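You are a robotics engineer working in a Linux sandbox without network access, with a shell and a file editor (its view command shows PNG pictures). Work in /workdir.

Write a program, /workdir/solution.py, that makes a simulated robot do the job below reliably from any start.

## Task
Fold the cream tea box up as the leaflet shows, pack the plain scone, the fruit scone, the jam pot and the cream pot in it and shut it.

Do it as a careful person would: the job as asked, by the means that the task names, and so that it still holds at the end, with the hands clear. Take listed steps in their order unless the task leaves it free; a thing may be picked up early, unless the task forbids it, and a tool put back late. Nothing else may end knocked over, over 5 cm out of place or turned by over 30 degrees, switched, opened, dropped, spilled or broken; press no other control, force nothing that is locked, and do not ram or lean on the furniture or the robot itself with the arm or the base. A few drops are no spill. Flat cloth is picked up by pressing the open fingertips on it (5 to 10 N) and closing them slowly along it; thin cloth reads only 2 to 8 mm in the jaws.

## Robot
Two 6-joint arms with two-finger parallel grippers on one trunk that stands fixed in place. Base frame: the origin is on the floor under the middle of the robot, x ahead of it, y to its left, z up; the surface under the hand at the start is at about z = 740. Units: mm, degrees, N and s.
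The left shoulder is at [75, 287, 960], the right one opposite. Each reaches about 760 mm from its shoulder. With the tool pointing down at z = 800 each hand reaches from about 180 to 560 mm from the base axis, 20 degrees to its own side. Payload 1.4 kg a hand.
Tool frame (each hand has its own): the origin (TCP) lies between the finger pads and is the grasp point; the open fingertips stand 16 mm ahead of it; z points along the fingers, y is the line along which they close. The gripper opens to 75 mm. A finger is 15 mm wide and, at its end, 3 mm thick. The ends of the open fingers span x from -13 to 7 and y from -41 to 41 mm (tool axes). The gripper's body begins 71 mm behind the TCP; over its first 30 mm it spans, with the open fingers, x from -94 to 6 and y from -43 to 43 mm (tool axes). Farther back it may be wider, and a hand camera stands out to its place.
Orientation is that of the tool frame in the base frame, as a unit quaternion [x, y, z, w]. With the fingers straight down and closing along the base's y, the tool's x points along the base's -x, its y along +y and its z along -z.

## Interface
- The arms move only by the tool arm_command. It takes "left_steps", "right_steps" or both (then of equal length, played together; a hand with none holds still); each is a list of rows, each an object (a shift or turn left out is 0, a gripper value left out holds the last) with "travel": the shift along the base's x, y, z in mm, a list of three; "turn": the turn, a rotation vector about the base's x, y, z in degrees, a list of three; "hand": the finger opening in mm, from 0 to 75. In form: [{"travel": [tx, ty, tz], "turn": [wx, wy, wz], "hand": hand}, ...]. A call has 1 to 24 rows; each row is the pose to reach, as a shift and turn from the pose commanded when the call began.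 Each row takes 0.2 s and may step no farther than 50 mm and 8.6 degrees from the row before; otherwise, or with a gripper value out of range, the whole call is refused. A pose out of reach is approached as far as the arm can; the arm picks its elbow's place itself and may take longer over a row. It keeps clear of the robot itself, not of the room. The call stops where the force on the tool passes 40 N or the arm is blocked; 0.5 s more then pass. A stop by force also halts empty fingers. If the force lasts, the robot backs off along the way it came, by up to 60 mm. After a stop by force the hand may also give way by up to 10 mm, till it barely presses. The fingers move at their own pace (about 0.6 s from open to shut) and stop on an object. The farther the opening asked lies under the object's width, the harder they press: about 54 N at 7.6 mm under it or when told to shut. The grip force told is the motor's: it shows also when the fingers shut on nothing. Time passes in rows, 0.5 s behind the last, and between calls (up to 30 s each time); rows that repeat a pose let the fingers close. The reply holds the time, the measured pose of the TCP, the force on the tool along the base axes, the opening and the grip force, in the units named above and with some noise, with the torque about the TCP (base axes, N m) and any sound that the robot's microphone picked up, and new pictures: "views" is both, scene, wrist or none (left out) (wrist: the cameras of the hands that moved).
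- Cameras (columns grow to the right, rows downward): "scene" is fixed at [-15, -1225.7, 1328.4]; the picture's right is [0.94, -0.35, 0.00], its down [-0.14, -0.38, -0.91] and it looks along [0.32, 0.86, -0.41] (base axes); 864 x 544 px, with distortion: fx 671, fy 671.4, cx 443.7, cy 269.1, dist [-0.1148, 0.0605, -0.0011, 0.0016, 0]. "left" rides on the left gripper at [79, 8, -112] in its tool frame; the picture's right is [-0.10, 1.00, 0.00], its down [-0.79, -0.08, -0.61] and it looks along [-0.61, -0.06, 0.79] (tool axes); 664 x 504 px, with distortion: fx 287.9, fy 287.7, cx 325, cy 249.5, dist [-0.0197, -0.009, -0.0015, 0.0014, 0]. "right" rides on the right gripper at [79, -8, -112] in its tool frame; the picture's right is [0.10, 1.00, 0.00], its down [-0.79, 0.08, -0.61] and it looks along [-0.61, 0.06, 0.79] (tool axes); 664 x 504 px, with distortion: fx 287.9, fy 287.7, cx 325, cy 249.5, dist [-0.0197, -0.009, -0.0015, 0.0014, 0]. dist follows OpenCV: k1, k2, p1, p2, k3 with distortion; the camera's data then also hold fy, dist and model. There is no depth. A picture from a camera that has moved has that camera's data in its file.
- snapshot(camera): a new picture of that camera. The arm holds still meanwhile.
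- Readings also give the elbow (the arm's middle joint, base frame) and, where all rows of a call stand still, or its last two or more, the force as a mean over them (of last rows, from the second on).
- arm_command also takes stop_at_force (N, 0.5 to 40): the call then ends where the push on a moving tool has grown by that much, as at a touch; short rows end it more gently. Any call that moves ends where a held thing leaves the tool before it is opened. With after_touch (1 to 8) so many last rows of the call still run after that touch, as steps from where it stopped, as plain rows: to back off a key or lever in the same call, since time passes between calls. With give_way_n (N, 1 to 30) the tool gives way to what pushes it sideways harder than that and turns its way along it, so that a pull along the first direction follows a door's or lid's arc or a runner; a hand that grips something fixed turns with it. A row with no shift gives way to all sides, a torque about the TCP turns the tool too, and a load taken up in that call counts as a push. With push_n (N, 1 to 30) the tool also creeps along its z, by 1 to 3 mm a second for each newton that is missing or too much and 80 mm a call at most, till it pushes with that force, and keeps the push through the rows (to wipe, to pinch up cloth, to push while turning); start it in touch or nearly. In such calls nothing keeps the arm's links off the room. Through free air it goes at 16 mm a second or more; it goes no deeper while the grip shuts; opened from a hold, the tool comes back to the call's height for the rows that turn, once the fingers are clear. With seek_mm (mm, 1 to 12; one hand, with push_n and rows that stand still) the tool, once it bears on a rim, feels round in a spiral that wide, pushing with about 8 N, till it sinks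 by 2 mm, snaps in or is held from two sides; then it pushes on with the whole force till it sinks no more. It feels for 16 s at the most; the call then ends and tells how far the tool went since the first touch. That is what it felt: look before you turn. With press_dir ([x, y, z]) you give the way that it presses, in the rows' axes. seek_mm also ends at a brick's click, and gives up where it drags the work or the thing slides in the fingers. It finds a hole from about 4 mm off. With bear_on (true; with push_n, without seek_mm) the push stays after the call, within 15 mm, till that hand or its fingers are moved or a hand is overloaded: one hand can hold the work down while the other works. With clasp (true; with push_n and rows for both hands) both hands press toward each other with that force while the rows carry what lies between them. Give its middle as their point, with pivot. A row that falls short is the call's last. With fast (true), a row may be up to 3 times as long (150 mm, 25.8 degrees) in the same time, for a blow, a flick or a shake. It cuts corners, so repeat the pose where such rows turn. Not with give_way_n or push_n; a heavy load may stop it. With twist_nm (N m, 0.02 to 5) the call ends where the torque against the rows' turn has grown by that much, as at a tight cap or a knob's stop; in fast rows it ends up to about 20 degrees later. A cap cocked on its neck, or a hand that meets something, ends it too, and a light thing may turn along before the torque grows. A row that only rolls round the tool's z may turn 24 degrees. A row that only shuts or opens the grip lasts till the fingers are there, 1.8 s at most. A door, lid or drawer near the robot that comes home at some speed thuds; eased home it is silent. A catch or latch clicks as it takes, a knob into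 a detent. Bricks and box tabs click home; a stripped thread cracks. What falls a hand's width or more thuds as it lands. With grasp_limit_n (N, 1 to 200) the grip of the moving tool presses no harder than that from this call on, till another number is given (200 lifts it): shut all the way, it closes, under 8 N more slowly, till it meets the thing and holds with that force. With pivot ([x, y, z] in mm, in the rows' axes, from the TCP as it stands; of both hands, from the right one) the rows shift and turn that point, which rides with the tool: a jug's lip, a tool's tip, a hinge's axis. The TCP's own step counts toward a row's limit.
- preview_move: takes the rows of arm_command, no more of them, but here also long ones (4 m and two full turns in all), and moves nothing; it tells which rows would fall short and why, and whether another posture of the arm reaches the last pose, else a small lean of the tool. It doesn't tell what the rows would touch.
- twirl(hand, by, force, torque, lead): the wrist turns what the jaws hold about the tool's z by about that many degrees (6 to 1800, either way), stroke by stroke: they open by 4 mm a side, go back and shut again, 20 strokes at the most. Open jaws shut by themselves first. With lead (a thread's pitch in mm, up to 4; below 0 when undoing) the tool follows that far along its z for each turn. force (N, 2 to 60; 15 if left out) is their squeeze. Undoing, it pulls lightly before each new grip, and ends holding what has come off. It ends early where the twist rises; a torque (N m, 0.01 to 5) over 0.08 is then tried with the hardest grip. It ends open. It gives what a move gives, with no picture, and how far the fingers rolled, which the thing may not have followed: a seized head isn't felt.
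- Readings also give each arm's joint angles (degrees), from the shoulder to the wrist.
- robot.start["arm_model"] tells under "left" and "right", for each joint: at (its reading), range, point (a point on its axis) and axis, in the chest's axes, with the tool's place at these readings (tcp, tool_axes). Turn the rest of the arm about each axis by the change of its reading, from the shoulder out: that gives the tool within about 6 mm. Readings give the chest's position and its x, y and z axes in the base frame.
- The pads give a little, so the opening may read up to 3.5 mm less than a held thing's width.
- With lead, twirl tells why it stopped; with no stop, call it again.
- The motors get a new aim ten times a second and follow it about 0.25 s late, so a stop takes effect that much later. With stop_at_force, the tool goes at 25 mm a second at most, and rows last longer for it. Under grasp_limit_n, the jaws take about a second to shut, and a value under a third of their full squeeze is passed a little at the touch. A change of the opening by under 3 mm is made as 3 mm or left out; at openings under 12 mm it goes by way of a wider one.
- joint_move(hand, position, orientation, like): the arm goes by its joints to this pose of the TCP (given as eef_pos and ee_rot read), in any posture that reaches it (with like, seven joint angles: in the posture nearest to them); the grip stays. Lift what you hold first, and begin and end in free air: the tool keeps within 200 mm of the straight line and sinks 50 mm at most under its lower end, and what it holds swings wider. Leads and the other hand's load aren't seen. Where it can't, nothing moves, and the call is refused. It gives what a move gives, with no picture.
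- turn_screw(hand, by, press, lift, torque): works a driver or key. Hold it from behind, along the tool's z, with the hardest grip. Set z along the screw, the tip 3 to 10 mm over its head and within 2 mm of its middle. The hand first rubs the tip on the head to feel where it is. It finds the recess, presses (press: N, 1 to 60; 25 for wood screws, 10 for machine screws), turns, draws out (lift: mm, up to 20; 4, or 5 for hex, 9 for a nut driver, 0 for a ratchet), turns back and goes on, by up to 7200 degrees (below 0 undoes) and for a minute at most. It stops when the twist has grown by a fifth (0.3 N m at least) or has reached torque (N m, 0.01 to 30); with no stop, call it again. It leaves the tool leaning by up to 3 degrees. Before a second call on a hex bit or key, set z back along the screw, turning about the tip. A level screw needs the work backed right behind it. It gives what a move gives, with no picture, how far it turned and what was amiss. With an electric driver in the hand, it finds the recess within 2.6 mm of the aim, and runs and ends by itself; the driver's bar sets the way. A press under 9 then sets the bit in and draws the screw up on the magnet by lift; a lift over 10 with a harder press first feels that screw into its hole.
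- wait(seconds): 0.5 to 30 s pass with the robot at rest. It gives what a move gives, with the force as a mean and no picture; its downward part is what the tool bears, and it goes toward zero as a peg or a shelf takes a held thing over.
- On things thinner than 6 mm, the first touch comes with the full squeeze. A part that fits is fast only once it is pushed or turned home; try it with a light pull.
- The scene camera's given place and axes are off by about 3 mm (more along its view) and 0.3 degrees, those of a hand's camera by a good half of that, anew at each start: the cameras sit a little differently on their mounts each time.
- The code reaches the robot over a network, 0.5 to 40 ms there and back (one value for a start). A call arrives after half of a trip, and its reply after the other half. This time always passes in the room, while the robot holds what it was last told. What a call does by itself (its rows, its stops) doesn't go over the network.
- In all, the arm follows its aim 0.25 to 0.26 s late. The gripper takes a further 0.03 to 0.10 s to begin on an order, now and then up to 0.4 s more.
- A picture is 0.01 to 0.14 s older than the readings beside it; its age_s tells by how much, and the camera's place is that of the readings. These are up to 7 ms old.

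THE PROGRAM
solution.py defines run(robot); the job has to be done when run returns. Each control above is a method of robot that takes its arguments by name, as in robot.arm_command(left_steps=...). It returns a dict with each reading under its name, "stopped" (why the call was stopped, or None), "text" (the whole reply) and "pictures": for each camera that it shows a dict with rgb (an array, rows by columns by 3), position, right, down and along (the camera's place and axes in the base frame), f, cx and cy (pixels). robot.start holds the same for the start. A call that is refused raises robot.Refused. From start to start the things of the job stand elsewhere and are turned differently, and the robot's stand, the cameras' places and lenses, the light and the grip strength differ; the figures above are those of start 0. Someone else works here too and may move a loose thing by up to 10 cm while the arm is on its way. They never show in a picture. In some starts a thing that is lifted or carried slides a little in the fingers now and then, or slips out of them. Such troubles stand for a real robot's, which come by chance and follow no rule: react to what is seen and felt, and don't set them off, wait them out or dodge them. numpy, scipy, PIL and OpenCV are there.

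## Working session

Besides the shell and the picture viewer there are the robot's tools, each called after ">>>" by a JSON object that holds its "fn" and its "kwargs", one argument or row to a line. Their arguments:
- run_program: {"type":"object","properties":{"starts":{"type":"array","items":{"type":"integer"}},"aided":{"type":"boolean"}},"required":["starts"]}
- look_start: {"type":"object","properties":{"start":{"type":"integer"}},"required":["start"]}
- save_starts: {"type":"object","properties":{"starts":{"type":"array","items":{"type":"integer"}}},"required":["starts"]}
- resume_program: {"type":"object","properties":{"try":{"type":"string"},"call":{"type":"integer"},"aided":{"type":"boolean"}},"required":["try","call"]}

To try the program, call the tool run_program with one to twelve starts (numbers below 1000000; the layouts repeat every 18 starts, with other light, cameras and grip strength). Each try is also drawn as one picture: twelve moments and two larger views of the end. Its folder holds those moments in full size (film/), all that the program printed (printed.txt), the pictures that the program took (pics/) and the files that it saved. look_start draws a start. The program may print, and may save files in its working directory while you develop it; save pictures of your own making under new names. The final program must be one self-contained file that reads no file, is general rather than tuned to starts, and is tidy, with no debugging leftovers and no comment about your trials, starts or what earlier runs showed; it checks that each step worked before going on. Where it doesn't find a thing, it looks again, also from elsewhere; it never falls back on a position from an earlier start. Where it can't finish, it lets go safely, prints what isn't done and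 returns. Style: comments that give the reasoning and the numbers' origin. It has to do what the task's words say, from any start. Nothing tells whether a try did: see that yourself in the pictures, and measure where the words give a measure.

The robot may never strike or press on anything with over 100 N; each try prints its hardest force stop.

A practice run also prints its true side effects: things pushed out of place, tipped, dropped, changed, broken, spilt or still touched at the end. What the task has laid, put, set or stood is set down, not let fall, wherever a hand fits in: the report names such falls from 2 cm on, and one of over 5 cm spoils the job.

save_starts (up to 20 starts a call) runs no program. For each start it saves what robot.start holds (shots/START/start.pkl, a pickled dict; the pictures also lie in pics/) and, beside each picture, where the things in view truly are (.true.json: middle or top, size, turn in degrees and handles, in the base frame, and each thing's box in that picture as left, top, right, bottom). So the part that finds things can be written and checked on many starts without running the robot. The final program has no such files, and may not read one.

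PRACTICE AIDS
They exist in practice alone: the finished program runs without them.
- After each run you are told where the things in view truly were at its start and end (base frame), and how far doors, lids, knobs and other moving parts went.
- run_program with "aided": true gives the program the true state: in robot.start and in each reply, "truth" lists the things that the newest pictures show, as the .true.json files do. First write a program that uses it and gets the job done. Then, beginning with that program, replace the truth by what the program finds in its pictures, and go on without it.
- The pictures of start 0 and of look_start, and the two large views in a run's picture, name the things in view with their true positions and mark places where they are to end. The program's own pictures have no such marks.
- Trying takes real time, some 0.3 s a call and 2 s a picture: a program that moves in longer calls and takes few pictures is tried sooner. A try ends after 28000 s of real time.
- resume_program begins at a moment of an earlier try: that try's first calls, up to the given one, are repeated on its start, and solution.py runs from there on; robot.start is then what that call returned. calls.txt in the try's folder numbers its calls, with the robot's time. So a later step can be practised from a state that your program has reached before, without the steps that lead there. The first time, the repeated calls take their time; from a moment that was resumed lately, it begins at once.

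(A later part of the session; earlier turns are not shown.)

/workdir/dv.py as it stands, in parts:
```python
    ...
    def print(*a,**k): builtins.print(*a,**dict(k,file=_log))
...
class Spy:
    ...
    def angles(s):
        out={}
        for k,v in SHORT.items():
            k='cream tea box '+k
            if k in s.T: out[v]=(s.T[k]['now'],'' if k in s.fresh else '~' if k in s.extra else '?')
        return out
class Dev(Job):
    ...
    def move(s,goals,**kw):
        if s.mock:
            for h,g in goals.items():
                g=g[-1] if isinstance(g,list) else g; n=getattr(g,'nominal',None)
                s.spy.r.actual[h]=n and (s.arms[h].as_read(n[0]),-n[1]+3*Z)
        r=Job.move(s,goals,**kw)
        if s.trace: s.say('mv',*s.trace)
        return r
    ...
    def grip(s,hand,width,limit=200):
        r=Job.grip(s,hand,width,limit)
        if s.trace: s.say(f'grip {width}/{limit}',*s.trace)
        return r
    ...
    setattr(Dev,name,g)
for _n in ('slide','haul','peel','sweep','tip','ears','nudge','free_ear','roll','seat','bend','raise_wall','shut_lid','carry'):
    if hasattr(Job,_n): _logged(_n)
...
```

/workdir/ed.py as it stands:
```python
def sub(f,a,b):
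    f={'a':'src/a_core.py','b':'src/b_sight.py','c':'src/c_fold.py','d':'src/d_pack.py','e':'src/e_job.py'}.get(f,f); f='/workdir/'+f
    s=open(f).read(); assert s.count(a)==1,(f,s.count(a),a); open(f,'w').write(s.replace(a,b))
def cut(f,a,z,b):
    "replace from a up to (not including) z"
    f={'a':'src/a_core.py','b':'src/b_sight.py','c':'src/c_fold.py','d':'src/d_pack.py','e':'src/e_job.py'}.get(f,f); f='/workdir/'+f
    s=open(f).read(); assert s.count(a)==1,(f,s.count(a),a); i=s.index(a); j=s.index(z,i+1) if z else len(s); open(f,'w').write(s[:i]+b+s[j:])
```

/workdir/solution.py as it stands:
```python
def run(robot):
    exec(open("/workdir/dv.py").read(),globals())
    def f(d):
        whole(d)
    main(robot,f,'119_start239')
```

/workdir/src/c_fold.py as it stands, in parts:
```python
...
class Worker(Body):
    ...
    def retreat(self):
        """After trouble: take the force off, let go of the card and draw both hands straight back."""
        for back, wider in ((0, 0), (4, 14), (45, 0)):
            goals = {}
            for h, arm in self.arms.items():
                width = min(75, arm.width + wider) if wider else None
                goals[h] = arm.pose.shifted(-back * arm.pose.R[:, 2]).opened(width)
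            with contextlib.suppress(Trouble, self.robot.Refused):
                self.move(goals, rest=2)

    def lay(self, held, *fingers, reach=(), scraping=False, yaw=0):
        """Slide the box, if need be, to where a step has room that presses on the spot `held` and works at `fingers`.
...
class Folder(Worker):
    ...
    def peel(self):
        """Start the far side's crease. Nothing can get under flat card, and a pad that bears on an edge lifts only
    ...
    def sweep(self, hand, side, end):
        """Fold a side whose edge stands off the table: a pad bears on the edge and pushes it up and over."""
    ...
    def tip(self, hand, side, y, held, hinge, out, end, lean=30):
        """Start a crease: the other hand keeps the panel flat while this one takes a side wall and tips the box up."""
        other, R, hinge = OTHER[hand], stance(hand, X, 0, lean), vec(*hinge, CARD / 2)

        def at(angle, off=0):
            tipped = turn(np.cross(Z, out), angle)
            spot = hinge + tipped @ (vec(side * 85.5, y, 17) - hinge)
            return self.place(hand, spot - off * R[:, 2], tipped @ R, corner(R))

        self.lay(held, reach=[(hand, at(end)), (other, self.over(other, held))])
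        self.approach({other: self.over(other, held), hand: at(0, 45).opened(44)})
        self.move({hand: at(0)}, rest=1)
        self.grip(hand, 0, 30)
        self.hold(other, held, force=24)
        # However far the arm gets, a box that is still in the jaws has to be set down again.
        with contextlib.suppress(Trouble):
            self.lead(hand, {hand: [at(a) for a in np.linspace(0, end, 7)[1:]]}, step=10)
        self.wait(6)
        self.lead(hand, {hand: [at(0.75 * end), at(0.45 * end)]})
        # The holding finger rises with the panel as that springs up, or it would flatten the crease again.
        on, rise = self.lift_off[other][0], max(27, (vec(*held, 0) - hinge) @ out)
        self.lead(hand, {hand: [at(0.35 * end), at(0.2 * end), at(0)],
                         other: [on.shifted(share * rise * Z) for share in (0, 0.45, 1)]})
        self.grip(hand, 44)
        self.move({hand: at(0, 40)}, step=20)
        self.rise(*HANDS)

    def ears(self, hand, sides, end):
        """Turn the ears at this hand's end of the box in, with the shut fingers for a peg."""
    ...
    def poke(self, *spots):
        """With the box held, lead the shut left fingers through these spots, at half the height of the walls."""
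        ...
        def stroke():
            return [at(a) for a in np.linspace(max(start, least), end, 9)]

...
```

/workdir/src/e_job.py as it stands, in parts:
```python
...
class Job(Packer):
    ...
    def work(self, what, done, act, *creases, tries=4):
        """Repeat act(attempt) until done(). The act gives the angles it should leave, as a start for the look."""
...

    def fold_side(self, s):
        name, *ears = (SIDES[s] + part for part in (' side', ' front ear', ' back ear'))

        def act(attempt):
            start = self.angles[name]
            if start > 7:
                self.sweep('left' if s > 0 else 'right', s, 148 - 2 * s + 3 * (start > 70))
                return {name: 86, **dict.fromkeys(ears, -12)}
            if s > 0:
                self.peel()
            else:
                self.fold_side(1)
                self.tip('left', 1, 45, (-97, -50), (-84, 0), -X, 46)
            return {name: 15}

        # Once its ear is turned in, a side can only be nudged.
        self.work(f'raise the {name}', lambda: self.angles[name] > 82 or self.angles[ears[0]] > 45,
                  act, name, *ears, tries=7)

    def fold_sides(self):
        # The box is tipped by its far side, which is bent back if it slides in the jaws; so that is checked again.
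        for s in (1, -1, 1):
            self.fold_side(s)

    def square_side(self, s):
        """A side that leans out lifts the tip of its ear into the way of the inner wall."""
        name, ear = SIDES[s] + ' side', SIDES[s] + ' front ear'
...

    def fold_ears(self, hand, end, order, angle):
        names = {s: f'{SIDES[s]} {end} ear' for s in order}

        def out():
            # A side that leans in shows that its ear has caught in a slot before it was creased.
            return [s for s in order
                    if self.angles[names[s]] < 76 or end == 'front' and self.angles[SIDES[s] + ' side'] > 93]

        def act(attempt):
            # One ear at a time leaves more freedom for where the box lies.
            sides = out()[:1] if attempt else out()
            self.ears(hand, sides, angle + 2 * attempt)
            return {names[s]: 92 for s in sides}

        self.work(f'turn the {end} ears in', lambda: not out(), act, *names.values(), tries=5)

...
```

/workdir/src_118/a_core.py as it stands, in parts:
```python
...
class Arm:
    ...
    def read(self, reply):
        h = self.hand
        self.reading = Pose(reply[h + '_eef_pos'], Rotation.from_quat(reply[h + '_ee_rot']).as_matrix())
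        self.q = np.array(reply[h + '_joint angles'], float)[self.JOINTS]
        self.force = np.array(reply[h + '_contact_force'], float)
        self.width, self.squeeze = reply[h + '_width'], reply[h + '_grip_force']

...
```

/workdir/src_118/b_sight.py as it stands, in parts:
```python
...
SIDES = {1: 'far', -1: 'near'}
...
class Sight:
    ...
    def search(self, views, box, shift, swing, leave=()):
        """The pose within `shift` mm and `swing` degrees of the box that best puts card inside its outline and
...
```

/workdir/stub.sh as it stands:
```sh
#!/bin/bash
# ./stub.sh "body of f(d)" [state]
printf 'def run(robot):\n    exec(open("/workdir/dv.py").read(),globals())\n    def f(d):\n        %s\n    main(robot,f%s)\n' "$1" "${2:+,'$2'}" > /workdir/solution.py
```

>>> {"fn": "resume_program", "kwargs": {
  "try": "119_start239",
  "call": 190,
  "aided": true
}}

```text
start 239: the program ran to its end; ended at 841 s after 311 calls; force stops 0; side effects: none; picture: runs/122_start239/film.png
truly, at the start (base frame, mm): cream tea box middle [485.0, -126.0, 741.0], turned -176.0 degrees; plain scone middle [474.0, 262.0, 760.0], turned 147.0 degrees; cream tea box inside top [485.0, -128.0, 743.0], turned -176.0 degrees; fruit scone middle [550.0, 213.0, 760.0], turned -173.0 degrees; jam pot middle [330.0, -477.0, 760.0], turned -113.0 degrees; cream pot middle [413.0, -512.0, 759.0], turned -113.0 degrees; cream tea box right back ear middle [387.0, -242.0, 741.0], turned to 0.0 degrees (shut 90.0, open 0.0); cream tea box right lid wing middle [403.0, -351.0, 741.0], turned to 0.0 degrees (shut 90.0, open 0.0); scone tray middle [512.0, 237.0, 745.0], turned -123.0 degrees; cream tea box right side middle [379.0, -133.0, 741.0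], turned to 0.0 degrees (shut 90.0, open 0.0); cream tea box back wall middle [492.0, -237.0, 741.0], turned to -0.0 degrees (shut 90.0, open 0.0); cream tea box lid middle [498.0, -342.0, 741.0], turned to 0.0 degrees (shut 90.0, open 0.0); preserves tray middle [372.0, -494.0, 745.0], turned -113.0 degrees; cream tea box lid flap middle [505.0, -443.0, 741.0], turned to 0.0 degrees (shut 90.0, open 0.0); cream tea box right front ear middle [372.0, -20.0, 741.0], turned to -0.0 degrees (shut 90.0, open 0.0); cream tea box left back ear middle [597.0, -229.0, 741.0], turned to 0.0 degrees (shut 90.0, open 0.0)
truly, at the end (base frame, mm): cream tea box middle [368.0, 10.0, 741.0], turned -173.0 degrees; plain scone middle [474.0, 262.0, 760.0], turned 147.0 degrees; cream tea box inside top [368.0, 8.0, 743.0], turned -173.0 degrees; fruit scone middle [550.0, 213.0, 760.0], turned -173.0 degrees; jam pot middle [330.0, -477.0, 760.0], turned -113.0 degrees; cream pot middle [413.0, -512.0, 759.0], turned -113.0 degrees; cream tea box right front ear middle [300.0, 91.0, 764.0], turned to 83.7 degrees (shut 90.0, open 0.0); cream tea box right back ear middle [290.0, -110.0, 763.0], turned to -14.2 degrees (shut 90.0, open 0.0); cream tea box wall top middle [352.0, 144.0, 744.0], turned to 0.1 degrees (shut 90.0, open 0.0); cream tea box inner wall middle [349.0, 169.0, 746.0], turned to 0.2 degrees (shut 90.0, open 0.0); cream tea box front wall middle [355.0, 120.0, 743.0], turned to 3.2 degrees (shut 90.0, open 0.0); cream tea box left front ear middle [438.0, 131.0, 763.0], turned to -4.4 degrees (shut 90.0, open 0.0); cream tea box back wall middle [381.0, -100.0, 742.0], turned to 0.3 degrees (shut 90.0, open 0.0); cream tea box right side middle [284.0,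 0.0, 763.0], turned to 87.4 degrees (shut 90.0, open 0.0); cream tea box left back ear middle [477.0, -83.0, 765.0], turned to -41.0 degrees (shut 90.0, open 0.0); cream tea box lid middle [393.0, -205.0, 742.0], turned to -0.4 degrees (shut 90.0, open 0.0)
truly, parts that move: cream tea box right back ear turns from 90 (shut) to 0 (open) degrees: 0 at the start, -30.9 to 1.3 on the way, -14.2 at the end; cream tea box right lid wing turns from 90 (shut) to 0 (open) degrees: 0 at the start, 0 to 1.4 on the way, 1 at the end; cream tea box right side turns from 90 (shut) to 0 (open) degrees: 0 at the start, 0 to 147.2 on the way, 87.4 at the end; cream tea box back wall turns from 90 (shut) to 0 (open) degrees: -0 at the start, -1.6 to 0.4 on the way, 0.3 at the end; cream tea box lid turns from 90 (shut) to 0 (open) degrees: 0 at the start, -0.5 to 0 on the way, -0.4 at the end; cream tea box lid flap turns from 90 (shut) to 0 (open) degrees: 0 at the start, 0 to 0.1 on the way, 0.1 at the end; cream tea box right front ear turns from 90 (shut) to 0 (open) degrees: -0 at the start, -30.9 to 142.7 on the way, 83.7 at the end; cream tea box left back ear turns from 90 (shut) to 0 (open) degrees: 0 at the start, -73.7 to 0 on the way, -41 at the end
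done
```

```bash
cd /workdir; python3 lg.py 122_start239
```

```text
resumed i 326.1 326.1 | 194 i [93 86] (379,5) 1.1 RS=88/88 LS=78/77? RFE=85/84 LFE=85/83 RBE=-15/-14 LBE=-8/-9 FW=11/12 LW=3/2? | 198 i [92 87] (378,5) 1.1 | 202 i [92 90] (379,6) 1.2 | 206 i [93 88] (378,6) 1.2 | 210 i [93 91] (378,6) 1.2 | 214 i [94 89] (379,5) 1.1 | 214 NUDGE 1 0 | 227 i [92 85] (379,5) 1.1 | 227 NUDGE 1 3 | 240 i [92 85] (379,5) 1.1 | 240 FREE_EAR 1 | 253 i [92 89] (380,6) 1.1 LS=58/57 LFE=-1/-4 | roll the front wall: the far side has to be folded anew | 260 i [94 87] (379,6) 1.0 | 264 i [92 90] (379,6) 1.0 LBE=-6/-8? | 268 i [94 91] box[379.4 7 ] 1.1 | 272 i [94 90] box[379.1 7 ] 1.1 | 276 i [95 93] (379,6) 1.1 LBE=-12/-8? | 280 i [94 92] (379,5) 0.9 | 280 SWEEP left 1 146 | held LS=159 LFE=-74 LBE=-74 | 296 i [94 87] (378,6) 1.2 LS=96/95? LFE=-16/-16 LBE=-41/-41 | 296 EARS left [1] 142 | held LS=113 LFE=-6 FW=4 | 312 i [94 93] (375,6) 2.8 LFE=-4/-4 FW=3/3 | 312 EARS left [1] 144 | held LS=113 | 328 i [94 94] (373,7) 4.0 | 328 EARS left [1] 146 | held LS=111 | 344 i [94 93] (371,7) 5.3 | 344 EARS left [1] 148 | held LS=111 | 360 i [95 95] (368,6) 6.7 | 360 EARS left [1] 150 | 360 HAUL [380 14] 44 | 374 i [93 91] (378,13) 0.3 | held LS=110 | 390 i [95 92] (375,13) 1.4 | roll the front wall: could not turn the front ears in | 397 i [94 89] (375,13) 1.5 | 401 i [93 92] (375,13) 1.5 IW=3/0 | 405 i [95 92] (376,13) 1.5 | 409 i [93 89] (375,13) 1.6 | 413 i [93 91] (375,13) 1.6 | 417 i [94 91] (375,12) 1.5 | 417 EARS left [1] 142 | held LS=114 | 433 i [94 92] (373,13) 2.6 | 433 EARS left [1] 144 | held LS=113 | 449 i [95 91] (371,13) 3.7 | 449 EARS left [1] 146 | held LS=112 | 465 i [94 92] (368,13) 5.0 | 465 EARS left [1] 148 | held LS=112 | 481 i [95 94] (366,13) 6.1 | 481 EARS left [1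] 150 | held LS=110 | 497 i [94 94] (364,13) 7.3 | roll the front wall: could not turn the front ears in | Not done: roll the front wall, turn the back ears in, raise the back wall, fold the wings, fold the flap, pack the food, shut the lid | END (364,13) 7.3 RS=88/87 LS=98/97? RFE=85/84 LFE=-4/-4 RBE=-13/-14 LBE=-41/-41 IW=2/0 LW=3/1?
```

```bash
cd /workdir; python3 - <<'E'
import glob,re,collections
H=collections.defaultdict(list)
for f in sorted(glob.glob('runs/*/log.txt')):
    r=f.split('/')[1]
    if int(r[:3])<90: continue
    L=open(f).read().split('\n'); seen=collections.Counter()
    for i,l in enumerate(L):
        m=re.match(r'(\d+) \d+s SWEEP (\w+) (-?1) (\d+)$',l)
        if m:
            held=[x for x in L[i:i+14] if 'held' in x and 'F [' in x][:1]
            k='LS' if m.group(3)=='1' else 'RS'
            p=held and re.search(k+r'=(\d+)',held[0])
            seen[k]+=1
            if p: H[k].append(int(p.group(1)))
            if seen[k]>1: print(r,l,held)
for k in H: print(k,sorted(H[k]))
E
grep -c "EARS left" runs/{09,10,11}*/log.txt | grep -v ":[01]$"; grep -c "EARS right" runs/{09,10,11}*/log.txt | grep -v ":[01]$"
```

```text
LS [145, 146, 146, 146, 147, 147, 147, 147, 147, 147, 147, 148, 148, 150, 159, 159]
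RS [146, 146, 146, 146, 146, 147, 147, 147, 147, 147, 147, 147, 147, 147, 149]
runs/090_start153/log.txt:3
```

```bash
cd /workdir; cat > /tmp/e3.py <<'E'
exec(open('/workdir/ed.py').read())
sub('e',"""                self.sweep('left' if s > 0 else 'right', s, 148 - 2 * s + 3 * (start > 70))
""","""                # A side that has been folded before goes some 10 degrees farther under the same stroke.
                self.sweep('left' if s > 0 else 'right', s, 148 - 2 * s + (start > 35) * (2 * attempt - 8))
""")
sub('e',"""            self.ears(hand, sides, angle + 2 * attempt)
""","""            if attempt and self.angles[SIDES[sides[0]] + ' side'] > 92:
                self.poke(*[(sides[0] * x, 30) for x in (55, 80 + 2 * attempt, 80 + 2 * attempt, 60)])
            self.ears(hand, sides, angle + 2 * attempt)
""")
sub('c',"""        # The holding finger rises with the panel""","""        # Should the wall have slid down in the jaws, it lands early; a light grip lets it slide back unharmed.
        self.grip(hand, 0, 6)
        # The holding finger rises with the panel""")
E
python3 /tmp/e3.py; ./stub.sh "whole(d,'fold_front','fold_front')" 122_start239; sed -i "s/'ears','nudge',/'ears','poke','nudge',/" dv.py
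```

```text
(no output)
```

>>> {"fn": "resume_program", "kwargs": {
  "try": "122_start239",
  "call": 312,
  "aided": true
}}

```text
start 239: the program ran to its end; ended at 679 s after 122 calls; force stops 0; side effects: none; picture: runs/123_start239/film.png
truly, at the start (base frame, mm): cream tea box middle [485.0, -126.0, 741.0], turned -176.0 degrees; plain scone middle [474.0, 262.0, 760.0], turned 147.0 degrees; cream tea box inside top [485.0, -128.0, 743.0], turned -176.0 degrees; fruit scone middle [550.0, 213.0, 760.0], turned -173.0 degrees; jam pot middle [330.0, -477.0, 760.0], turned -113.0 degrees; cream pot middle [413.0, -512.0, 759.0], turned -113.0 degrees; cream tea box right back ear middle [387.0, -242.0, 741.0], turned to 0.0 degrees (shut 90.0, open 0.0); cream tea box right lid wing middle [403.0, -351.0, 741.0], turned to 0.0 degrees (shut 90.0, open 0.0); scone tray middle [512.0, 237.0, 745.0], turned -123.0 degrees; cream tea box right side middle [379.0, -133.0, 741.0], turned to 0.0 degrees (shut 90.0, open 0.0); cream tea box back wall middle [492.0, -237.0, 741.0], turned to -0.0 degrees (shut 90.0, open 0.0); cream tea box lid middle [498.0, -342.0, 741.0], turned to 0.0 degrees (shut 90.0, open 0.0); preserves tray middle [372.0, -494.0, 745.0], turned -113.0 degrees; cream tea box lid flap middle [505.0, -443.0, 741.0], turned to 0.0 degrees (shut 90.0, open 0.0); cream tea box right front ear middle [372.0, -20.0, 741.0], turned to -0.0 degrees (shut 90.0, open 0.0); cream tea box left back ear middle [597.0, -229.0, 741.0], turned to 0.0 degrees (shut 90.0, open 0.0)
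truly, at the end (base frame, mm): cream tea box middle [377.0, 6.0, 741.0], turned -179.0 degrees; plain scone middle [474.0, 262.0, 760.0], turned 147.0 degrees; cream tea box inside top [377.0, 5.0, 743.0], turned -179.0 degrees; fruit scone middle [550.0, 213.0, 760.0], turned -173.0 degrees; jam pot middle [330.0, -477.0, 760.0], turned -113.0 degrees; cream pot middle [413.0, -512.0, 759.0], turned -113.0 degrees; cream tea box right front ear middle [318.0, 94.0, 764.0], turned to 83.8 degrees (shut 90.0, open 0.0); cream tea box right back ear middle [288.0, -104.0, 763.0], turned to -14.3 degrees (shut 90.0, open 0.0); cream tea box wall top middle [375.0, 142.0, 744.0], turned to 0.0 degrees (shut 90.0, open 0.0); cream tea box inner wall middle [375.0, 166.0, 745.0], turned to 0.2 degrees (shut 90.0, open 0.0); cream tea box front wall middle [376.0, 117.0, 743.0], turned to 3.1 degrees (shut 90.0, open 0.0); cream tea box back wall middle [379.0, -104.0, 742.0], turned to 0.3 degrees (shut 90.0, open 0.0); cream tea box right side middle [292.0, 5.0, 763.0], turned to 87.5 degrees (shut 90.0, open 0.0); cream tea box left front ear middle [459.0, 120.0, 763.0], turned to -4.2 degrees (shut 90.0, open 0.0); cream tea box lid middle [380.0, -210.0, 742.0], turned to -0.4 degrees (shut 90.0, open 0.0); cream tea box left back ear middle [476.0, -96.0, 765.0], turned to -41.1 degrees (shut 90.0, open 0.0)
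truly, parts that move: cream tea box right back ear turns from 90 (shut) to 0 (open) degrees: 0 at the start, -14.5 to 0 on the way, -14.3 at the end; cream tea box right lid wing turns from 90 (shut) to 0 (open) degrees: 0 at the start, 0 to 1.3 on the way, 1.1 at the end; cream tea box right side turns from 90 (shut) to 0 (open) degrees: 0 at the start, 0 to 90.4 on the way, 87.5 at the end; cream tea box back wall turns from 90 (shut) to 0 (open) degrees: -0 at the start, -0.1 to 0.4 on the way, 0.3 at the end; cream tea box lid turns from 90 (shut) to 0 (open) degrees: 0 at the start, -0.4 to 0.1 on the way, -0.4 at the end; cream tea box lid flap turns from 90 (shut) to 0 (open) degrees: 0 at the start, 0 to 0 on the way, 0 at the end; cream tea box right front ear turns from 90 (shut) to 0 (open) degrees: -0 at the start, -0 to 83.9 on the way, 83.8 at the end; cream tea box left back ear turns from 90 (shut) to 0 (open) degrees: 0 at the start, -73.7 to 0 on the way, -41.1 at the end
FAILED Trouble('could not turn the front ears in')
```

```bash
cd /workdir; python3 lg.py 123_start239 | cut -c1-1500; ls runs/123_start239/pics | tail -8
```

```text
resumed i 497.6 497.7 | 312 EARS left [1] 142 | 316 a [91 61] box[375.5 7 ] 2.9 RS=88/88 LS=97/97 RFE=86/84 LFE=-4/-4 RBE=-15/-14 LBE=-41/-41 FW=2/3 | held LS=114 | 328 i [94 94] box[373.7 7 ] 3.8 LW=3/1? | 328 POKE | 339 EARS left [1] 144 | 345 a [89 59] (372,4) 3.7 LS=89/90 | held LS=113 | 357 i [94 94] box[370.2 3 ] 4.8 LS=98/97? | 357 POKE | 368 EARS left [1] 146 | 368 HAUL [380 14] 44 | 374 a [93 61] (368,0) 4.9 LS=88/88 LBE=-38/-41 | 386 i [93 89] (375,11) -0.1 LBE=-41/-41? | held LS=111 | 402 i [95 92] (372,10) 1.4 LS=98/97? | 402 POKE | ! 409 ['right OOR: row 2 (OTHER; 11.0 mm and 0.0 degrees)'] | turn the front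 ears in: the right hand could not get there | 418 i [95 92] (372,11) 1.6 | 418 POKE | ! 425 ['right OOR: row 2 (OTHER; 11.0 mm and 0.0 degrees)'] | turn the front ears in: the right hand could not get there | 434 i [94 92] (371,11) 1.6 | whole(d,'fold_front','fold_front') | <run_path>.Trouble: could not turn the front ears in
472_left.json
472_left.png
473_right.json
473_right.png
482_left.json
482_left.png
483_right.json
483_right.png
```

```bash
cd /workdir; cp src_118/c_fold.py src/c_fold.py; cp src_118/e_job.py src/e_job.py; cat > /tmp/e4.py <<'E'
exec(open('/workdir/ed.py').read())
cut('e','    def fold_sides(self):','    def fold_ears(', '''    def fold_side(self, s):
        name, *ears = (SIDES[s] + part for part in (' side', ' front ear', ' back ear'))

        def act(attempt):
            start = self.angles[name]
            if start > 7:
                # A side that has been folded before goes some 10 degrees farther under the same stroke.
                self.sweep('left' if s > 0 else 'right', s, 148 - 2 * s + (start > 35) * (2 * attempt - 8))
                return {name: 86, **dict.fromkeys(ears, -12)}
            if s > 0:
                self.peel()
            else:
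                self.fold_side(1)
                self.tip('left', 1, 45, (-97, -50), (-84, 0), -X, 46)
            return {name: 15}

        # Once its ear is turned in, a side can only be nudged.
        self.work(f'raise the {name}', lambda: self.angles[name] > 82 or self.angles[ears[0]] > 45,
                  act, name, *ears, tries=7)

    def fold_sides(self):
        # The box is tipped by its far side, which may get bent back by that, and so is checked once more.
        for s in (1, -1, 1):
            self.fold_side(s)

''')
sub('c',"""        # The holding finger rises with the panel""","""        # Should the wall have slid down in the jaws, it lands early; a light grip lets it slide back unharmed.
        self.grip(hand, 0, 6)
        # The holding finger rises with the panel""")
E
python3 /tmp/e4.py; sed -i "s/'ears','poke','nudge','free_ear',/'ears','nudge',/" dv.py; ./stub.sh "d.watch=('RS','LS'); d.trace=('left',); d.fold_side(-1); d.trace=(); whole(d,'fold_sides','fold_sides')" 119_start239
```

```text
(no output)
```

>>> {"fn": "resume_program", "kwargs": {
  "try": "119_start239",
  "call": 77,
  "aided": true
}}

```text
start 239: the program ran to its end; ended at 228 s after 54 calls; force stops 0; side effects: none; picture: runs/124_start239/film.png
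truly, at the start (base frame, mm): cream tea box middle [485.0, -126.0, 741.0], turned -176.0 degrees; plain scone middle [474.0, 262.0, 760.0], turned 147.0 degrees; cream tea box inside top [485.0, -128.0, 743.0], turned -176.0 degrees; fruit scone middle [550.0, 213.0, 760.0], turned -173.0 degrees; jam pot middle [330.0, -477.0, 760.0], turned -113.0 degrees; cream pot middle [413.0, -512.0, 759.0], turned -113.0 degrees; cream tea box right back ear middle [387.0, -242.0, 741.0], turned to 0.0 degrees (shut 90.0, open 0.0); cream tea box right lid wing middle [403.0, -351.0, 741.0], turned to 0.0 degrees (shut 90.0, open 0.0); scone tray middle [512.0, 237.0, 745.0], turned -123.0 degrees; cream tea box right side middle [379.0, -133.0, 741.0], turned to 0.0 degrees (shut 90.0, open 0.0); cream tea box back wall middle [492.0, -237.0, 741.0], turned to -0.0 degrees (shut 90.0, open 0.0); cream tea box lid middle [498.0, -342.0, 741.0], turned to 0.0 degrees (shut 90.0, open 0.0); preserves tray middle [372.0, -494.0, 745.0], turned -113.0 degrees; cream tea box lid flap middle [505.0, -443.0, 741.0], turned to 0.0 degrees (shut 90.0, open 0.0); cream tea box right front ear middle [372.0, -20.0, 741.0], turned to -0.0 degrees (shut 90.0, open 0.0); cream tea box left back ear middle [597.0, -229.0, 741.0], turned to 0.0 degrees (shut 90.0, open 0.0)
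truly, at the end (base frame, mm): cream tea box middle [395.0, 5.0, 741.0], turned 180.0 degrees; plain scone middle [474.0, 262.0, 760.0], turned 147.0 degrees; cream tea box inside top [395.0, 3.0, 743.0], turned 180.0 degrees; fruit scone middle [550.0, 213.0, 760.0], turned -173.0 degrees; jam pot middle [330.0, -477.0, 760.0], turned -113.0 degrees; cream pot middle [413.0, -512.0, 759.0], turned -113.0 degrees; cream tea box right back ear middle [304.0, -104.0, 763.0], turned to -13.4 degrees (shut 90.0, open 0.0); cream tea box right front ear middle [303.0, 117.0, 763.0], turned to -13.4 degrees (shut 90.0, open 0.0); cream tea box front wall middle [395.0, 116.0, 742.0], turned to 0.4 degrees (shut 90.0, open 0.0); cream tea box wall top middle [395.0, 141.0, 742.0], turned to -0.0 degrees (shut 90.0, open 0.0); cream tea box inner wall middle [395.0, 165.0, 742.0], turned to 0.3 degrees (shut 90.0, open 0.0); cream tea box right side middle [309.0, 5.0, 763.0], turned to 87.1 degrees (shut 90.0, open 0.0); cream tea box right lid wing middle [298.0, -214.0, 742.0], turned to 1.4 degrees (shut 90.0, open 0.0); cream tea box back wall middle [394.0, -106.0, 742.0], turned to 0.1 degrees (shut 90.0, open 0.0); cream tea box left front ear middle [486.0, 117.0, 763.0], turned to -13.0 degrees (shut 90.0, open 0.0); cream tea box lid middle [394.0, -211.0, 742.0], turned to -0.1 degrees (shut 90.0, open 0.0)
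truly, parts that move: cream tea box right back ear turns from 90 (shut) to 0 (open) degrees: 0 at the start, -28.6 to 1.6 on the way, -13.4 at the end; cream tea box right lid wing turns from 90 (shut) to 0 (open) degrees: 0 at the start, 0 to 3.9 on the way, 1.4 at the end; cream tea box right side turns from 90 (shut) to 0 (open) degrees: 0 at the start, -0.1 to 146.7 on the way, 87.1 at the end; cream tea box back wall turns from 90 (shut) to 0 (open) degrees: -0 at the start, -0.1 to 14.5 on the way, 0.1 at the end; cream tea box lid turns from 90 (shut) to 0 (open) degrees: 0 at the start, -0.2 to 0.1 on the way, -0.1 at the end; cream tea box lid flap turns from 90 (shut) to 0 (open) degrees: 0 at the start, 0 to 0.3 on the way, 0 at the end; cream tea box right front ear turns from 90 (shut) to 0 (open) degrees: -0 at the start, -28.6 to 0.1 on the way, -13.4 at the end; cream tea box left back ear turns from 90 (shut) to 0 (open) degrees: 0 at the start, -27.9 to 0.2 on the way, -13.1 at the end
done
```

```bash
cd /workdir; cut -c1-170 runs/124_start239/log.txt | head -40
```

```text
resumed inspect 127.2 127.2
77 127s TIP left 1 45 46
79 132s mv L[84.9 61.2 59.4] F[-0.7  0.6  1.3] w43.7 RS=1.3 LS=86.9 tb[-2.4  2. ] 
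81 132s    approach  [90 60] box[384.9  10.3] 0.3 err[ 2.4 -1.6] -0.4 LS=87/87 LFE=-14/-13 LBE=-11/-13?
82 134s mv L[85.  38.7 20.8] F[-3.2  2.6  1. ] w43.7 RS=1.3 LS=86.9 tb[-2.4  1.6] 
83 136s grip 0/30 L[85.3 38.6 20.5] F[0.8 0.4 0. ] w2.3 RS=1.2 LS=89.8 tb[-0.4  1.6] 
84 138s mv L[85.4 38.6 20.5] F[1.  0.1 0.3] w2.3 RS=0.0 LS=89.8 tb[-0.4  1.6] 
85 139s mv L[85.3 38.5 20.5] F[ 0.3 -0.2  0.6] w2.3 RS=0.0 LS=89.8 tb[-0.4  1.6] 
   ! 86 arm_command ['stopped in row 8 (left hand): the held thing left the tool; the commanded pose is now the measured one']
      held F [ 0.4  0.4 -0.3] [-0.6 -0.6  5. ]
raise the near side: the card is not in the hand
88 149s mv L[69.5 39.6 72.1] F[ 0.8  0.3 -1.6] w0.0 RS=-0.0 LS=86.9 tb[0.6 2.6] 
89 150s mv L[69.5 41.1 74.4] F[ 1.8 -0.6 -0.6] w14.0 RS=-0.0 LS=86.9 tb[0.6 2.6] 
90 152s mv L[ 57.2  63.  109.4] F[ 2.3 -1.6  0.1] w14.0 RS=-0.0 LS=86.9 tb[0.6 2.6] 
92 156s mv L[-36.7 120.1 122.6] F[ 0.1 -0.3  0.1] w74.9 RS=-0.0 LS=86.9? tb[0.6 2.6] 
94 156s    inspect  [92 89] box[388.2  11.1] 0.5 err[ 2.7 -1.9] -0.8
94 156s TIP left 1 45 46
96 161s mv L[86.2 61.1 60. ] F[-3.   0.1  0.7] w45.0 RS=-0.0 LS=86.9 tb[-2.7  1.9] 
98 161s    approach  [94 61] box[388.3  11.4] 0.5 err[ 2.8 -1.6] -0.8
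99 163s mv L[85.  38.7 21.3] F[-2.4  0.4  0.3] w45.0 RS=-0.0 LS=86.9 tb[-2.8  1.5] 
100 166s grip 0/30 L[85.3 39.2 21.2] F[0.4 0.4 3.2] w2.3 RS=0.0 LS=89.9 tb[-0.8  1.5] 
101 168s mv L[85.4 39.2 21.1] F[-0.1  0.3  1. ] w2.3 RS=-0.0 LS=89.9 tb[-0.8  1.5] 
102 169s mv L[85.4 39.2 21.1] F[0.3 0.3 0.7] w2.3 RS=-0.0 LS=89.9 tb[-0.8  1.5] 
103 173s mv L[ 21.7  41.1 134.4] F[ 3.5 -1.1 -1.2] w2.3 RS=44.0 LS=91.3 tb[-25.8   1.2] 
      held RS=44 BW=14 F [ 3.  -0.5 -2.8] [-0.8 -1.2 22.7]
105 182s mv L[67.2 40.7 78.1] F[-2.7  2.2  0.3] w2.3 RS=20.1 LS=90.9 tb[-5.8  1.5] 
106 183s grip 0/6 L[67.6 41.1 78.2] F[-1.6  1.  -0.1] w2.9 RS=20.1 LS=90.5 tb[-5.8  1.5] 
107 185s mv L[85.9 38.6 21.1] F[-4.8  1.4  2.4] w2.9 RS=17.6 LS=90.1 tb[-0.8 -0.5] 
108 186s grip 44/200 L[86.  38.3 20.6] F[-0.2 -1.   0.6] w43.7 RS=17.6 LS=87.0 tb[-0.8 -0.5] 
109 187s mv L[85.5 59.4 54. ] F[ 3.4 -1.6 -1.5] w43.7 RS=17.6 LS=87.0 tb[-0.8 -0.5] 
110 188s mv L[85.3 59.5 66.4] F[-0.5  0.1 -0.7] w43.7 RS=17.6 LS=87.0 tb[-0.8 -0.5] 
112 192s mv L[-36.6 119.5 120.8] F[ 2.2 -0.5 -0.5] w74.9 RS=17.6 LS=87.0? tb[-0.8 -0.5] 
114 192s    inspect  [94 92] box[390.4   9.7] 0.4 err[ 2.8 -1.3] -0.4 RS=19/18
114 192s SWEEP right -1 150
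116 197s mv L[ 0.7 49.1 33.7] F[-0.  -1.   1.5] w0.0 RS=17.6 LS=87.0 tb[-2.8  1.3] 
118 197s    approach  [91 64] box[390.4   9.2] 0.3 err[ 2.9 -1.8] -0.4 RS=16/18
119 200s mv L[-5.6 53.3  2. ] F[ 0.9  1.9 22.4] w0.0 RS=17.6 LS=86.9 tb[-2.9  1.8] 
120 200s mv L[-8.3 53.8 -0.2] F[ 0.9 -0.3 26.5] w0.0 RS=17.6 LS=86.9 tb[-2.9  1.8] 
121 203s mv L[-8.2 53.8 -0.4] F[-0.1  0.1 26.6] w0.0 RS=27.2 LS=86.9 tb[-2.9  1.8] 
122 208s mv L[-7.8 53.5 -0.1] F[-0.4  0.3 26.9] w0.0 RS=143.5 LS=86.9 tb[-2.9  1.8] 
```

```bash
cd /workdir; cat src/d_pack.py
```

```text
# ---------------------------------------------------------------- packing

class Packer(Folder):
    """Finds the food and sets it into the box. An item's place is the middle of its foot, in the base frame."""

    TRAY = 5        # height of a tray's floor
    GRIP = 21       # height of the grasp point over an item's foot, which leaves the fingertips 3 mm off the floor
    CARRY = 62      # height of a carried item's foot, 16 mm over the walls

    def __init__(self, robot):
        super().__init__(robot)
        self.packed = {}    # where each item stands, in the frame of the box

    def headroom(self, start, end):
        """The height at which a fingertip clears the card on the straight way between two places."""
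        card, way = self.box.at(self.outline()), np.linspace(start, end, 20)
        near = np.linalg.norm(card[:, None, :2] - way[:, :2], axis=2).min(1) < 75
        return max(self.SAFE, card[near, 2].max(initial=0) + 22)

    def go(self, hand, pose):
        self.travel({hand: pose}, **{hand: self.headroom(self.arms[hand].pose.p, pose.p)})

    def park(self, hand):
        """Take a hand out of the other's way, to where it looks at the box."""
        if SIGN[hand] * self.arms[hand].pose.p[1] < 280:
            self.go(hand, Pose((330, 290 * SIGN[hand], TABLE + 235), turn(Z, -15 * SIGN[hand]) @ DOWN, 75))

    def glimpse(self, name, view):
        """The item's place in a view (None if it doesn't show), and how well it matches."""
        height = FOOD[name].height
        taken = [self.box.at(spot) for other, spot in self.packed.items() if other != name]
        top, match = view.food(name, TABLE + CARD + height, taken)
        around = view.project(top + [40 * vec(*cos_sin(a), 0) - height * Z for a in range(0, 360, 15)])
        floor = TABLE + (self.TRAY if np.mean(view.sample(view.tint, around) > 2.1) > 0.2 else
                         CARD if np.abs(self.box.local(top)[:2]).max() < 84 else 0)
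        return view.ground(view.project(top), floor + height) - height * Z if match > 0.45 else None, match

    def find(self, name):
        """Look the item's side of the table over, from near to far, then the box, then the other side."""
        sightings = []
        for hand in FOOD[name].hand, OTHER[FOOD[name].hand]:
            self.park(OTHER[hand])
            for x, y, lean in (330, 390, 15), (370, 380, 30), (300, 330, 0), (320, 150, 5):
                place = vec(x, y * SIGN[hand], TABLE + 235)
                self.go(hand, Pose(place, self.facing(hand, place, lean), 75))
                sightings.append(self.glimpse(name, self.view(hand)))
                # The other kind of scone matches by 0.8 at the most.
                if sightings[-1][1] > (0.85 if 'scone' in name else 0.6):
                    break
            foot = max(sightings, key=lambda sighting: sighting[1])[0]
            if foot is not None:
                return foot
        raise Trouble(f'the {name} is not to be seen')

    def carriage(self, name, start, R):
        """Poses that take an item from just over its place to just over its spot, where the tool has the axes R."""
        end = self.place(FOOD[name].hand, vec(*FOOD[name].spot, self.CARRY + self.GRIP), R, np.zeros(3))
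        way = [Pose((*start.p[:2], end.p[2]), start.R), end]
        high = self.headroom(start.p, end.p) + 12
        if high > self.SAFE + 25:
            # The item stays low until it is behind the raised lid, and crosses that where the arm reaches highest.
            behind = Pose(self.box.at((0, self.outline()[:, 1].min() - 70, self.CARRY + self.GRIP)), end.R)
            way[1:1] = [behind] + [p.shifted(Z * (high - p.p[2])) for p in (behind, end)]
        return way

    def cramped(self, foot, R):
        """Whether open fingers with these axes would come down on a wall or on something that is packed."""
        tips = self.box.local([foot + k * 40 * R[:, 1] for k in (-1, 1)])[:, :2]
        return any(abs(np.abs(tip).max() - 84) < 11 or
                   any(np.linalg.norm(tip - spot[:2]) < 32 for spot in self.packed.values()) for tip in tips)

    def choices(self, name, foot):
        """Tool axes for taking the item and for setting it down, with one lean, that keep the whole way in reach."""
        hand = FOOD[name].hand
        arm, height = self.arms[hand], {hand: self.headroom(self.arms[hand].pose.p, foot)}
        # Near the shoulder a leaning hand meets the body, and far out an upright one falls short.
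        best = np.interp(self.span(hand, foot), (250, 450), (3, 24))
        leans = sorted((0, 7, 15, 24, 32, 40), key=lambda lean: abs(lean - best))
        # In the box the jaws close across the diagonal, or, under the lid, nearly along the sides.
        yaws = (-35, -55) if hand == 'left' else (10, 25)
        swings = sorted((0, 40, -40, 80, -80), key=lambda swing: self.cramped(foot, self.facing(hand, foot, 0, swing)))
        for swing, yaw, lean in itertools.product(swings, yaws, leans):
            taking, putting = self.facing(hand, foot, lean, swing), turn(Z, yaw) @ stance(hand, Y, 0, lean)
            way = [Pose(foot + (self.GRIP + z) * Z, taking) for z in (65, 0)]
            # A closer look may put the item somewhat nearer to the robot.
            way += [way[1].shifted(15 * unit(arm.points[0] * (1, 1, 0) - foot * (1, 1, 0)))]
            way += self.carriage(name, way[0], putting)
            way.append(way[-1].shifted(-self.CARRY * Z))
            if min(arm.solve(pose)[1] for pose in way) > 7 and self.route({hand: way}, height):
                yield taking, putting

    def aim_at(self, name, foot, failures):
        """Bring the open jaws down over the item, looking on the way, for it may be moved meanwhile."""
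        hand = FOOD[name].hand
        for _ in range(4):
            # After each failure the hand tries another way of standing.
            choices = list(itertools.islice(self.choices(name, foot), failures + 1))
            if not choices:
                raise Trouble(f'the {name} is out of reach')
            taking, putting = choices[-1]
            for height in 65, 38:
                pose = Pose(foot + (self.GRIP + height) * Z, taking, 75)
                self.go(hand, pose) if height > 50 else self.move({hand: pose}, rest=2)
                expected, foot = foot, self.glimpse(name, self.view(hand))[0]
                if foot is None:
                    raise Trouble(f'the {name} has gone')
                if np.linalg.norm(foot - expected) > 25:
                    break
            else:
                return Pose(foot + self.GRIP * Z, taking), putting
        raise Trouble(f'the {name} does not stay put')

    def take(self, name):
        """Close the jaws on the item; gives its width. At a light squeeze they may still move after the call."""
        arm = self.arms[FOOD[name].hand]
        self.grip(arm.hand, 0, FOOD[name].squeeze)
        for _ in range(5):
            width = arm.width
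            self.wait(0.7)
            if abs(arm.width - width) < 0.6:
                break
        return arm.width

    def holds(self, name):
        arm = self.arms[FOOD[name].hand]
        return FOOD[name].radius < arm.width < 56 and arm.squeeze > 0.5

    def bear(self, name, poses, **options):
        """Move the hand that holds the item, and see that it still does."""
        self.move({FOOD[name].hand: poses}, carrying=True, **options)
        if not self.holds(name):
            raise Trouble(f'the {name} is not in the hand')

    def slid(self, name, view, width):
        """How far the item has slid down in the jaws, which took it at that width, by where its top shows."""
        arm, eye = self.arms[FOOD[name].hand], view.camera.p
        top = arm.pose.p + (FOOD[name].height - self.GRIP) * Z
        seen, match = view.food(name, top[2], near=top)
        # It slides straight down, so its top lies where the line of sight passes under the grasp point.
        ray = seen - eye
        shift = eye + ray * ((top - eye)[:2] @ ray[:2]) / (ray[:2] @ ray[:2]) - top
        if match > (0.3 if 'scone' in name else 0.5) and np.linalg.norm(shift[:2]) < 8 and -25 < shift[2] < 8:
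            return max(0, 1 - shift[2])
        # A scone narrows toward its top, and the jaws follow.
        return 12 if arm.width < width - 1.5 else 0

    def set_down(self, name, pose, width):
        """Set an item down with the tool at a pose, or as much higher as the item has slid."""
        hand = FOOD[name].hand
        self.bear(name, pose.shifted(30 * Z), step=14, rest=1)
        pose = pose.shifted(self.slid(name, self.view(hand), width) * Z)
        self.move({hand: pose.shifted(2 * Z)}, step=5, rest=2)
        self.grip(hand, width + 12)
        self.move({hand: [pose.shifted(35 * Z), pose.shifted(65 * Z).opened(75)]}, step=15, rest=2)

    def carry(self, name, foot, failures):
        """Take the item to its spot in the box. If that fails with the item in hand, it is put back."""
        hand = FOOD[name].hand
        self.park(OTHER[hand])
        grasp, putting = self.aim_at(name, foot, failures)
        self.move({hand: [grasp.shifted(34 * Z), grasp]}, step=8, rest=1)
        width = self.take(name)
        way = self.carriage(name, grasp, putting)
        try:
            self.bear(name, way[0], step=12, rest=1)
            drop = self.slid(name, self.view(hand), width)
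            if drop > 14 and failures < 2:
                raise Trouble(f'the {name} has slid to the fingertips')
            self.bear(name, [pose.shifted(drop * Z) for pose in way[:2]], step=28, twist=6)
            for pose in way[2:]:
                self.bear(name, pose.shifted(drop * Z), step=28, twist=6)
            self.wait(0.5)
            views = self.views()
            self.look(views)
            end, drop = self.carriage(name, grasp, putting)[-1], self.slid(name, views[HANDS.index(hand)], width)
            self.bear(name, [way[-1].shifted(drop * Z), end.shifted(drop * Z)])
            self.set_down(name, end.shifted((CARD - self.CARRY) * Z), width)
        except (Trouble, self.robot.Refused):
            self.put_back(name, way, grasp, width)
            raise

    def put_back(self, name, way, grasp, width):
        """Return an item that is still in the hand by the way it came; failing that, lower it until it touches."""
        hand, arm = FOOD[name].hand, self.arms[FOOD[name].hand]
        for _ in range(3):
            with contextlib.suppress(Trouble, self.robot.Refused):
                if self.holds(name):
                    back = min(range(len(way)), key=lambda i: np.linalg.norm(way[i].p - arm.pose.p))
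                    self.bear(name, way[back::-1], step=20)
                    self.set_down(name, grasp, width)
        if self.holds(name):
            with contextlib.suppress(Trouble):
                self.bear(name, Pose((*arm.pose.p[:2], TABLE + self.GRIP), arm.pose.R), step=5, stop_at_force=6)
        self.grip(hand, min(75, arm.width + 14))
```

```bash
cd /workdir; cat > /tmp/e5.py <<'E'
exec(open('/workdir/ed.py').read())
sub('c',"""                self.move(goals, rest=2)

    def lay(""","""                self.move(goals, rest=2, grasp_limit_n=200)

    def lay(""")
E
python3 /tmp/e5.py; rm -rf src_124; cp -r src src_124; ./stub.sh "whole(d)"; cat st.py
```

```text
# summary of a batch: python3 st.py 094
import sys,glob,re
for f in sorted(glob.glob(f'/workdir/runs/{sys.argv[1]}_start*/log.txt')):
    L=[l.strip() for l in open(f)]; ops=[m[1].lower() for l in L for m in [re.match(r'\d+ \d+s ([A-Z_]+)\b',l)] if m]
    cnt={o:ops.count(o) for o in dict.fromkeys(ops)}; usual=dict(peel=1,sweep=2,tip=3,ears=2,roll=1,seat=1,bend=3,raise_wall=1,carry=4,shut_lid=1)
    odd=[l[:90] for l in L if re.match(r"[a-zN][a-z ]+: ",l) or ' FAILED' in l and 'inspect' not in l]
    n=f.split('start')[1].split('/')[0]
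    print(n,f'L{int(n)%18}',' '.join(f'{o}{c}' for o,c in cnt.items() if usual.get(o)!=c),*odd,sep=' | ')
```

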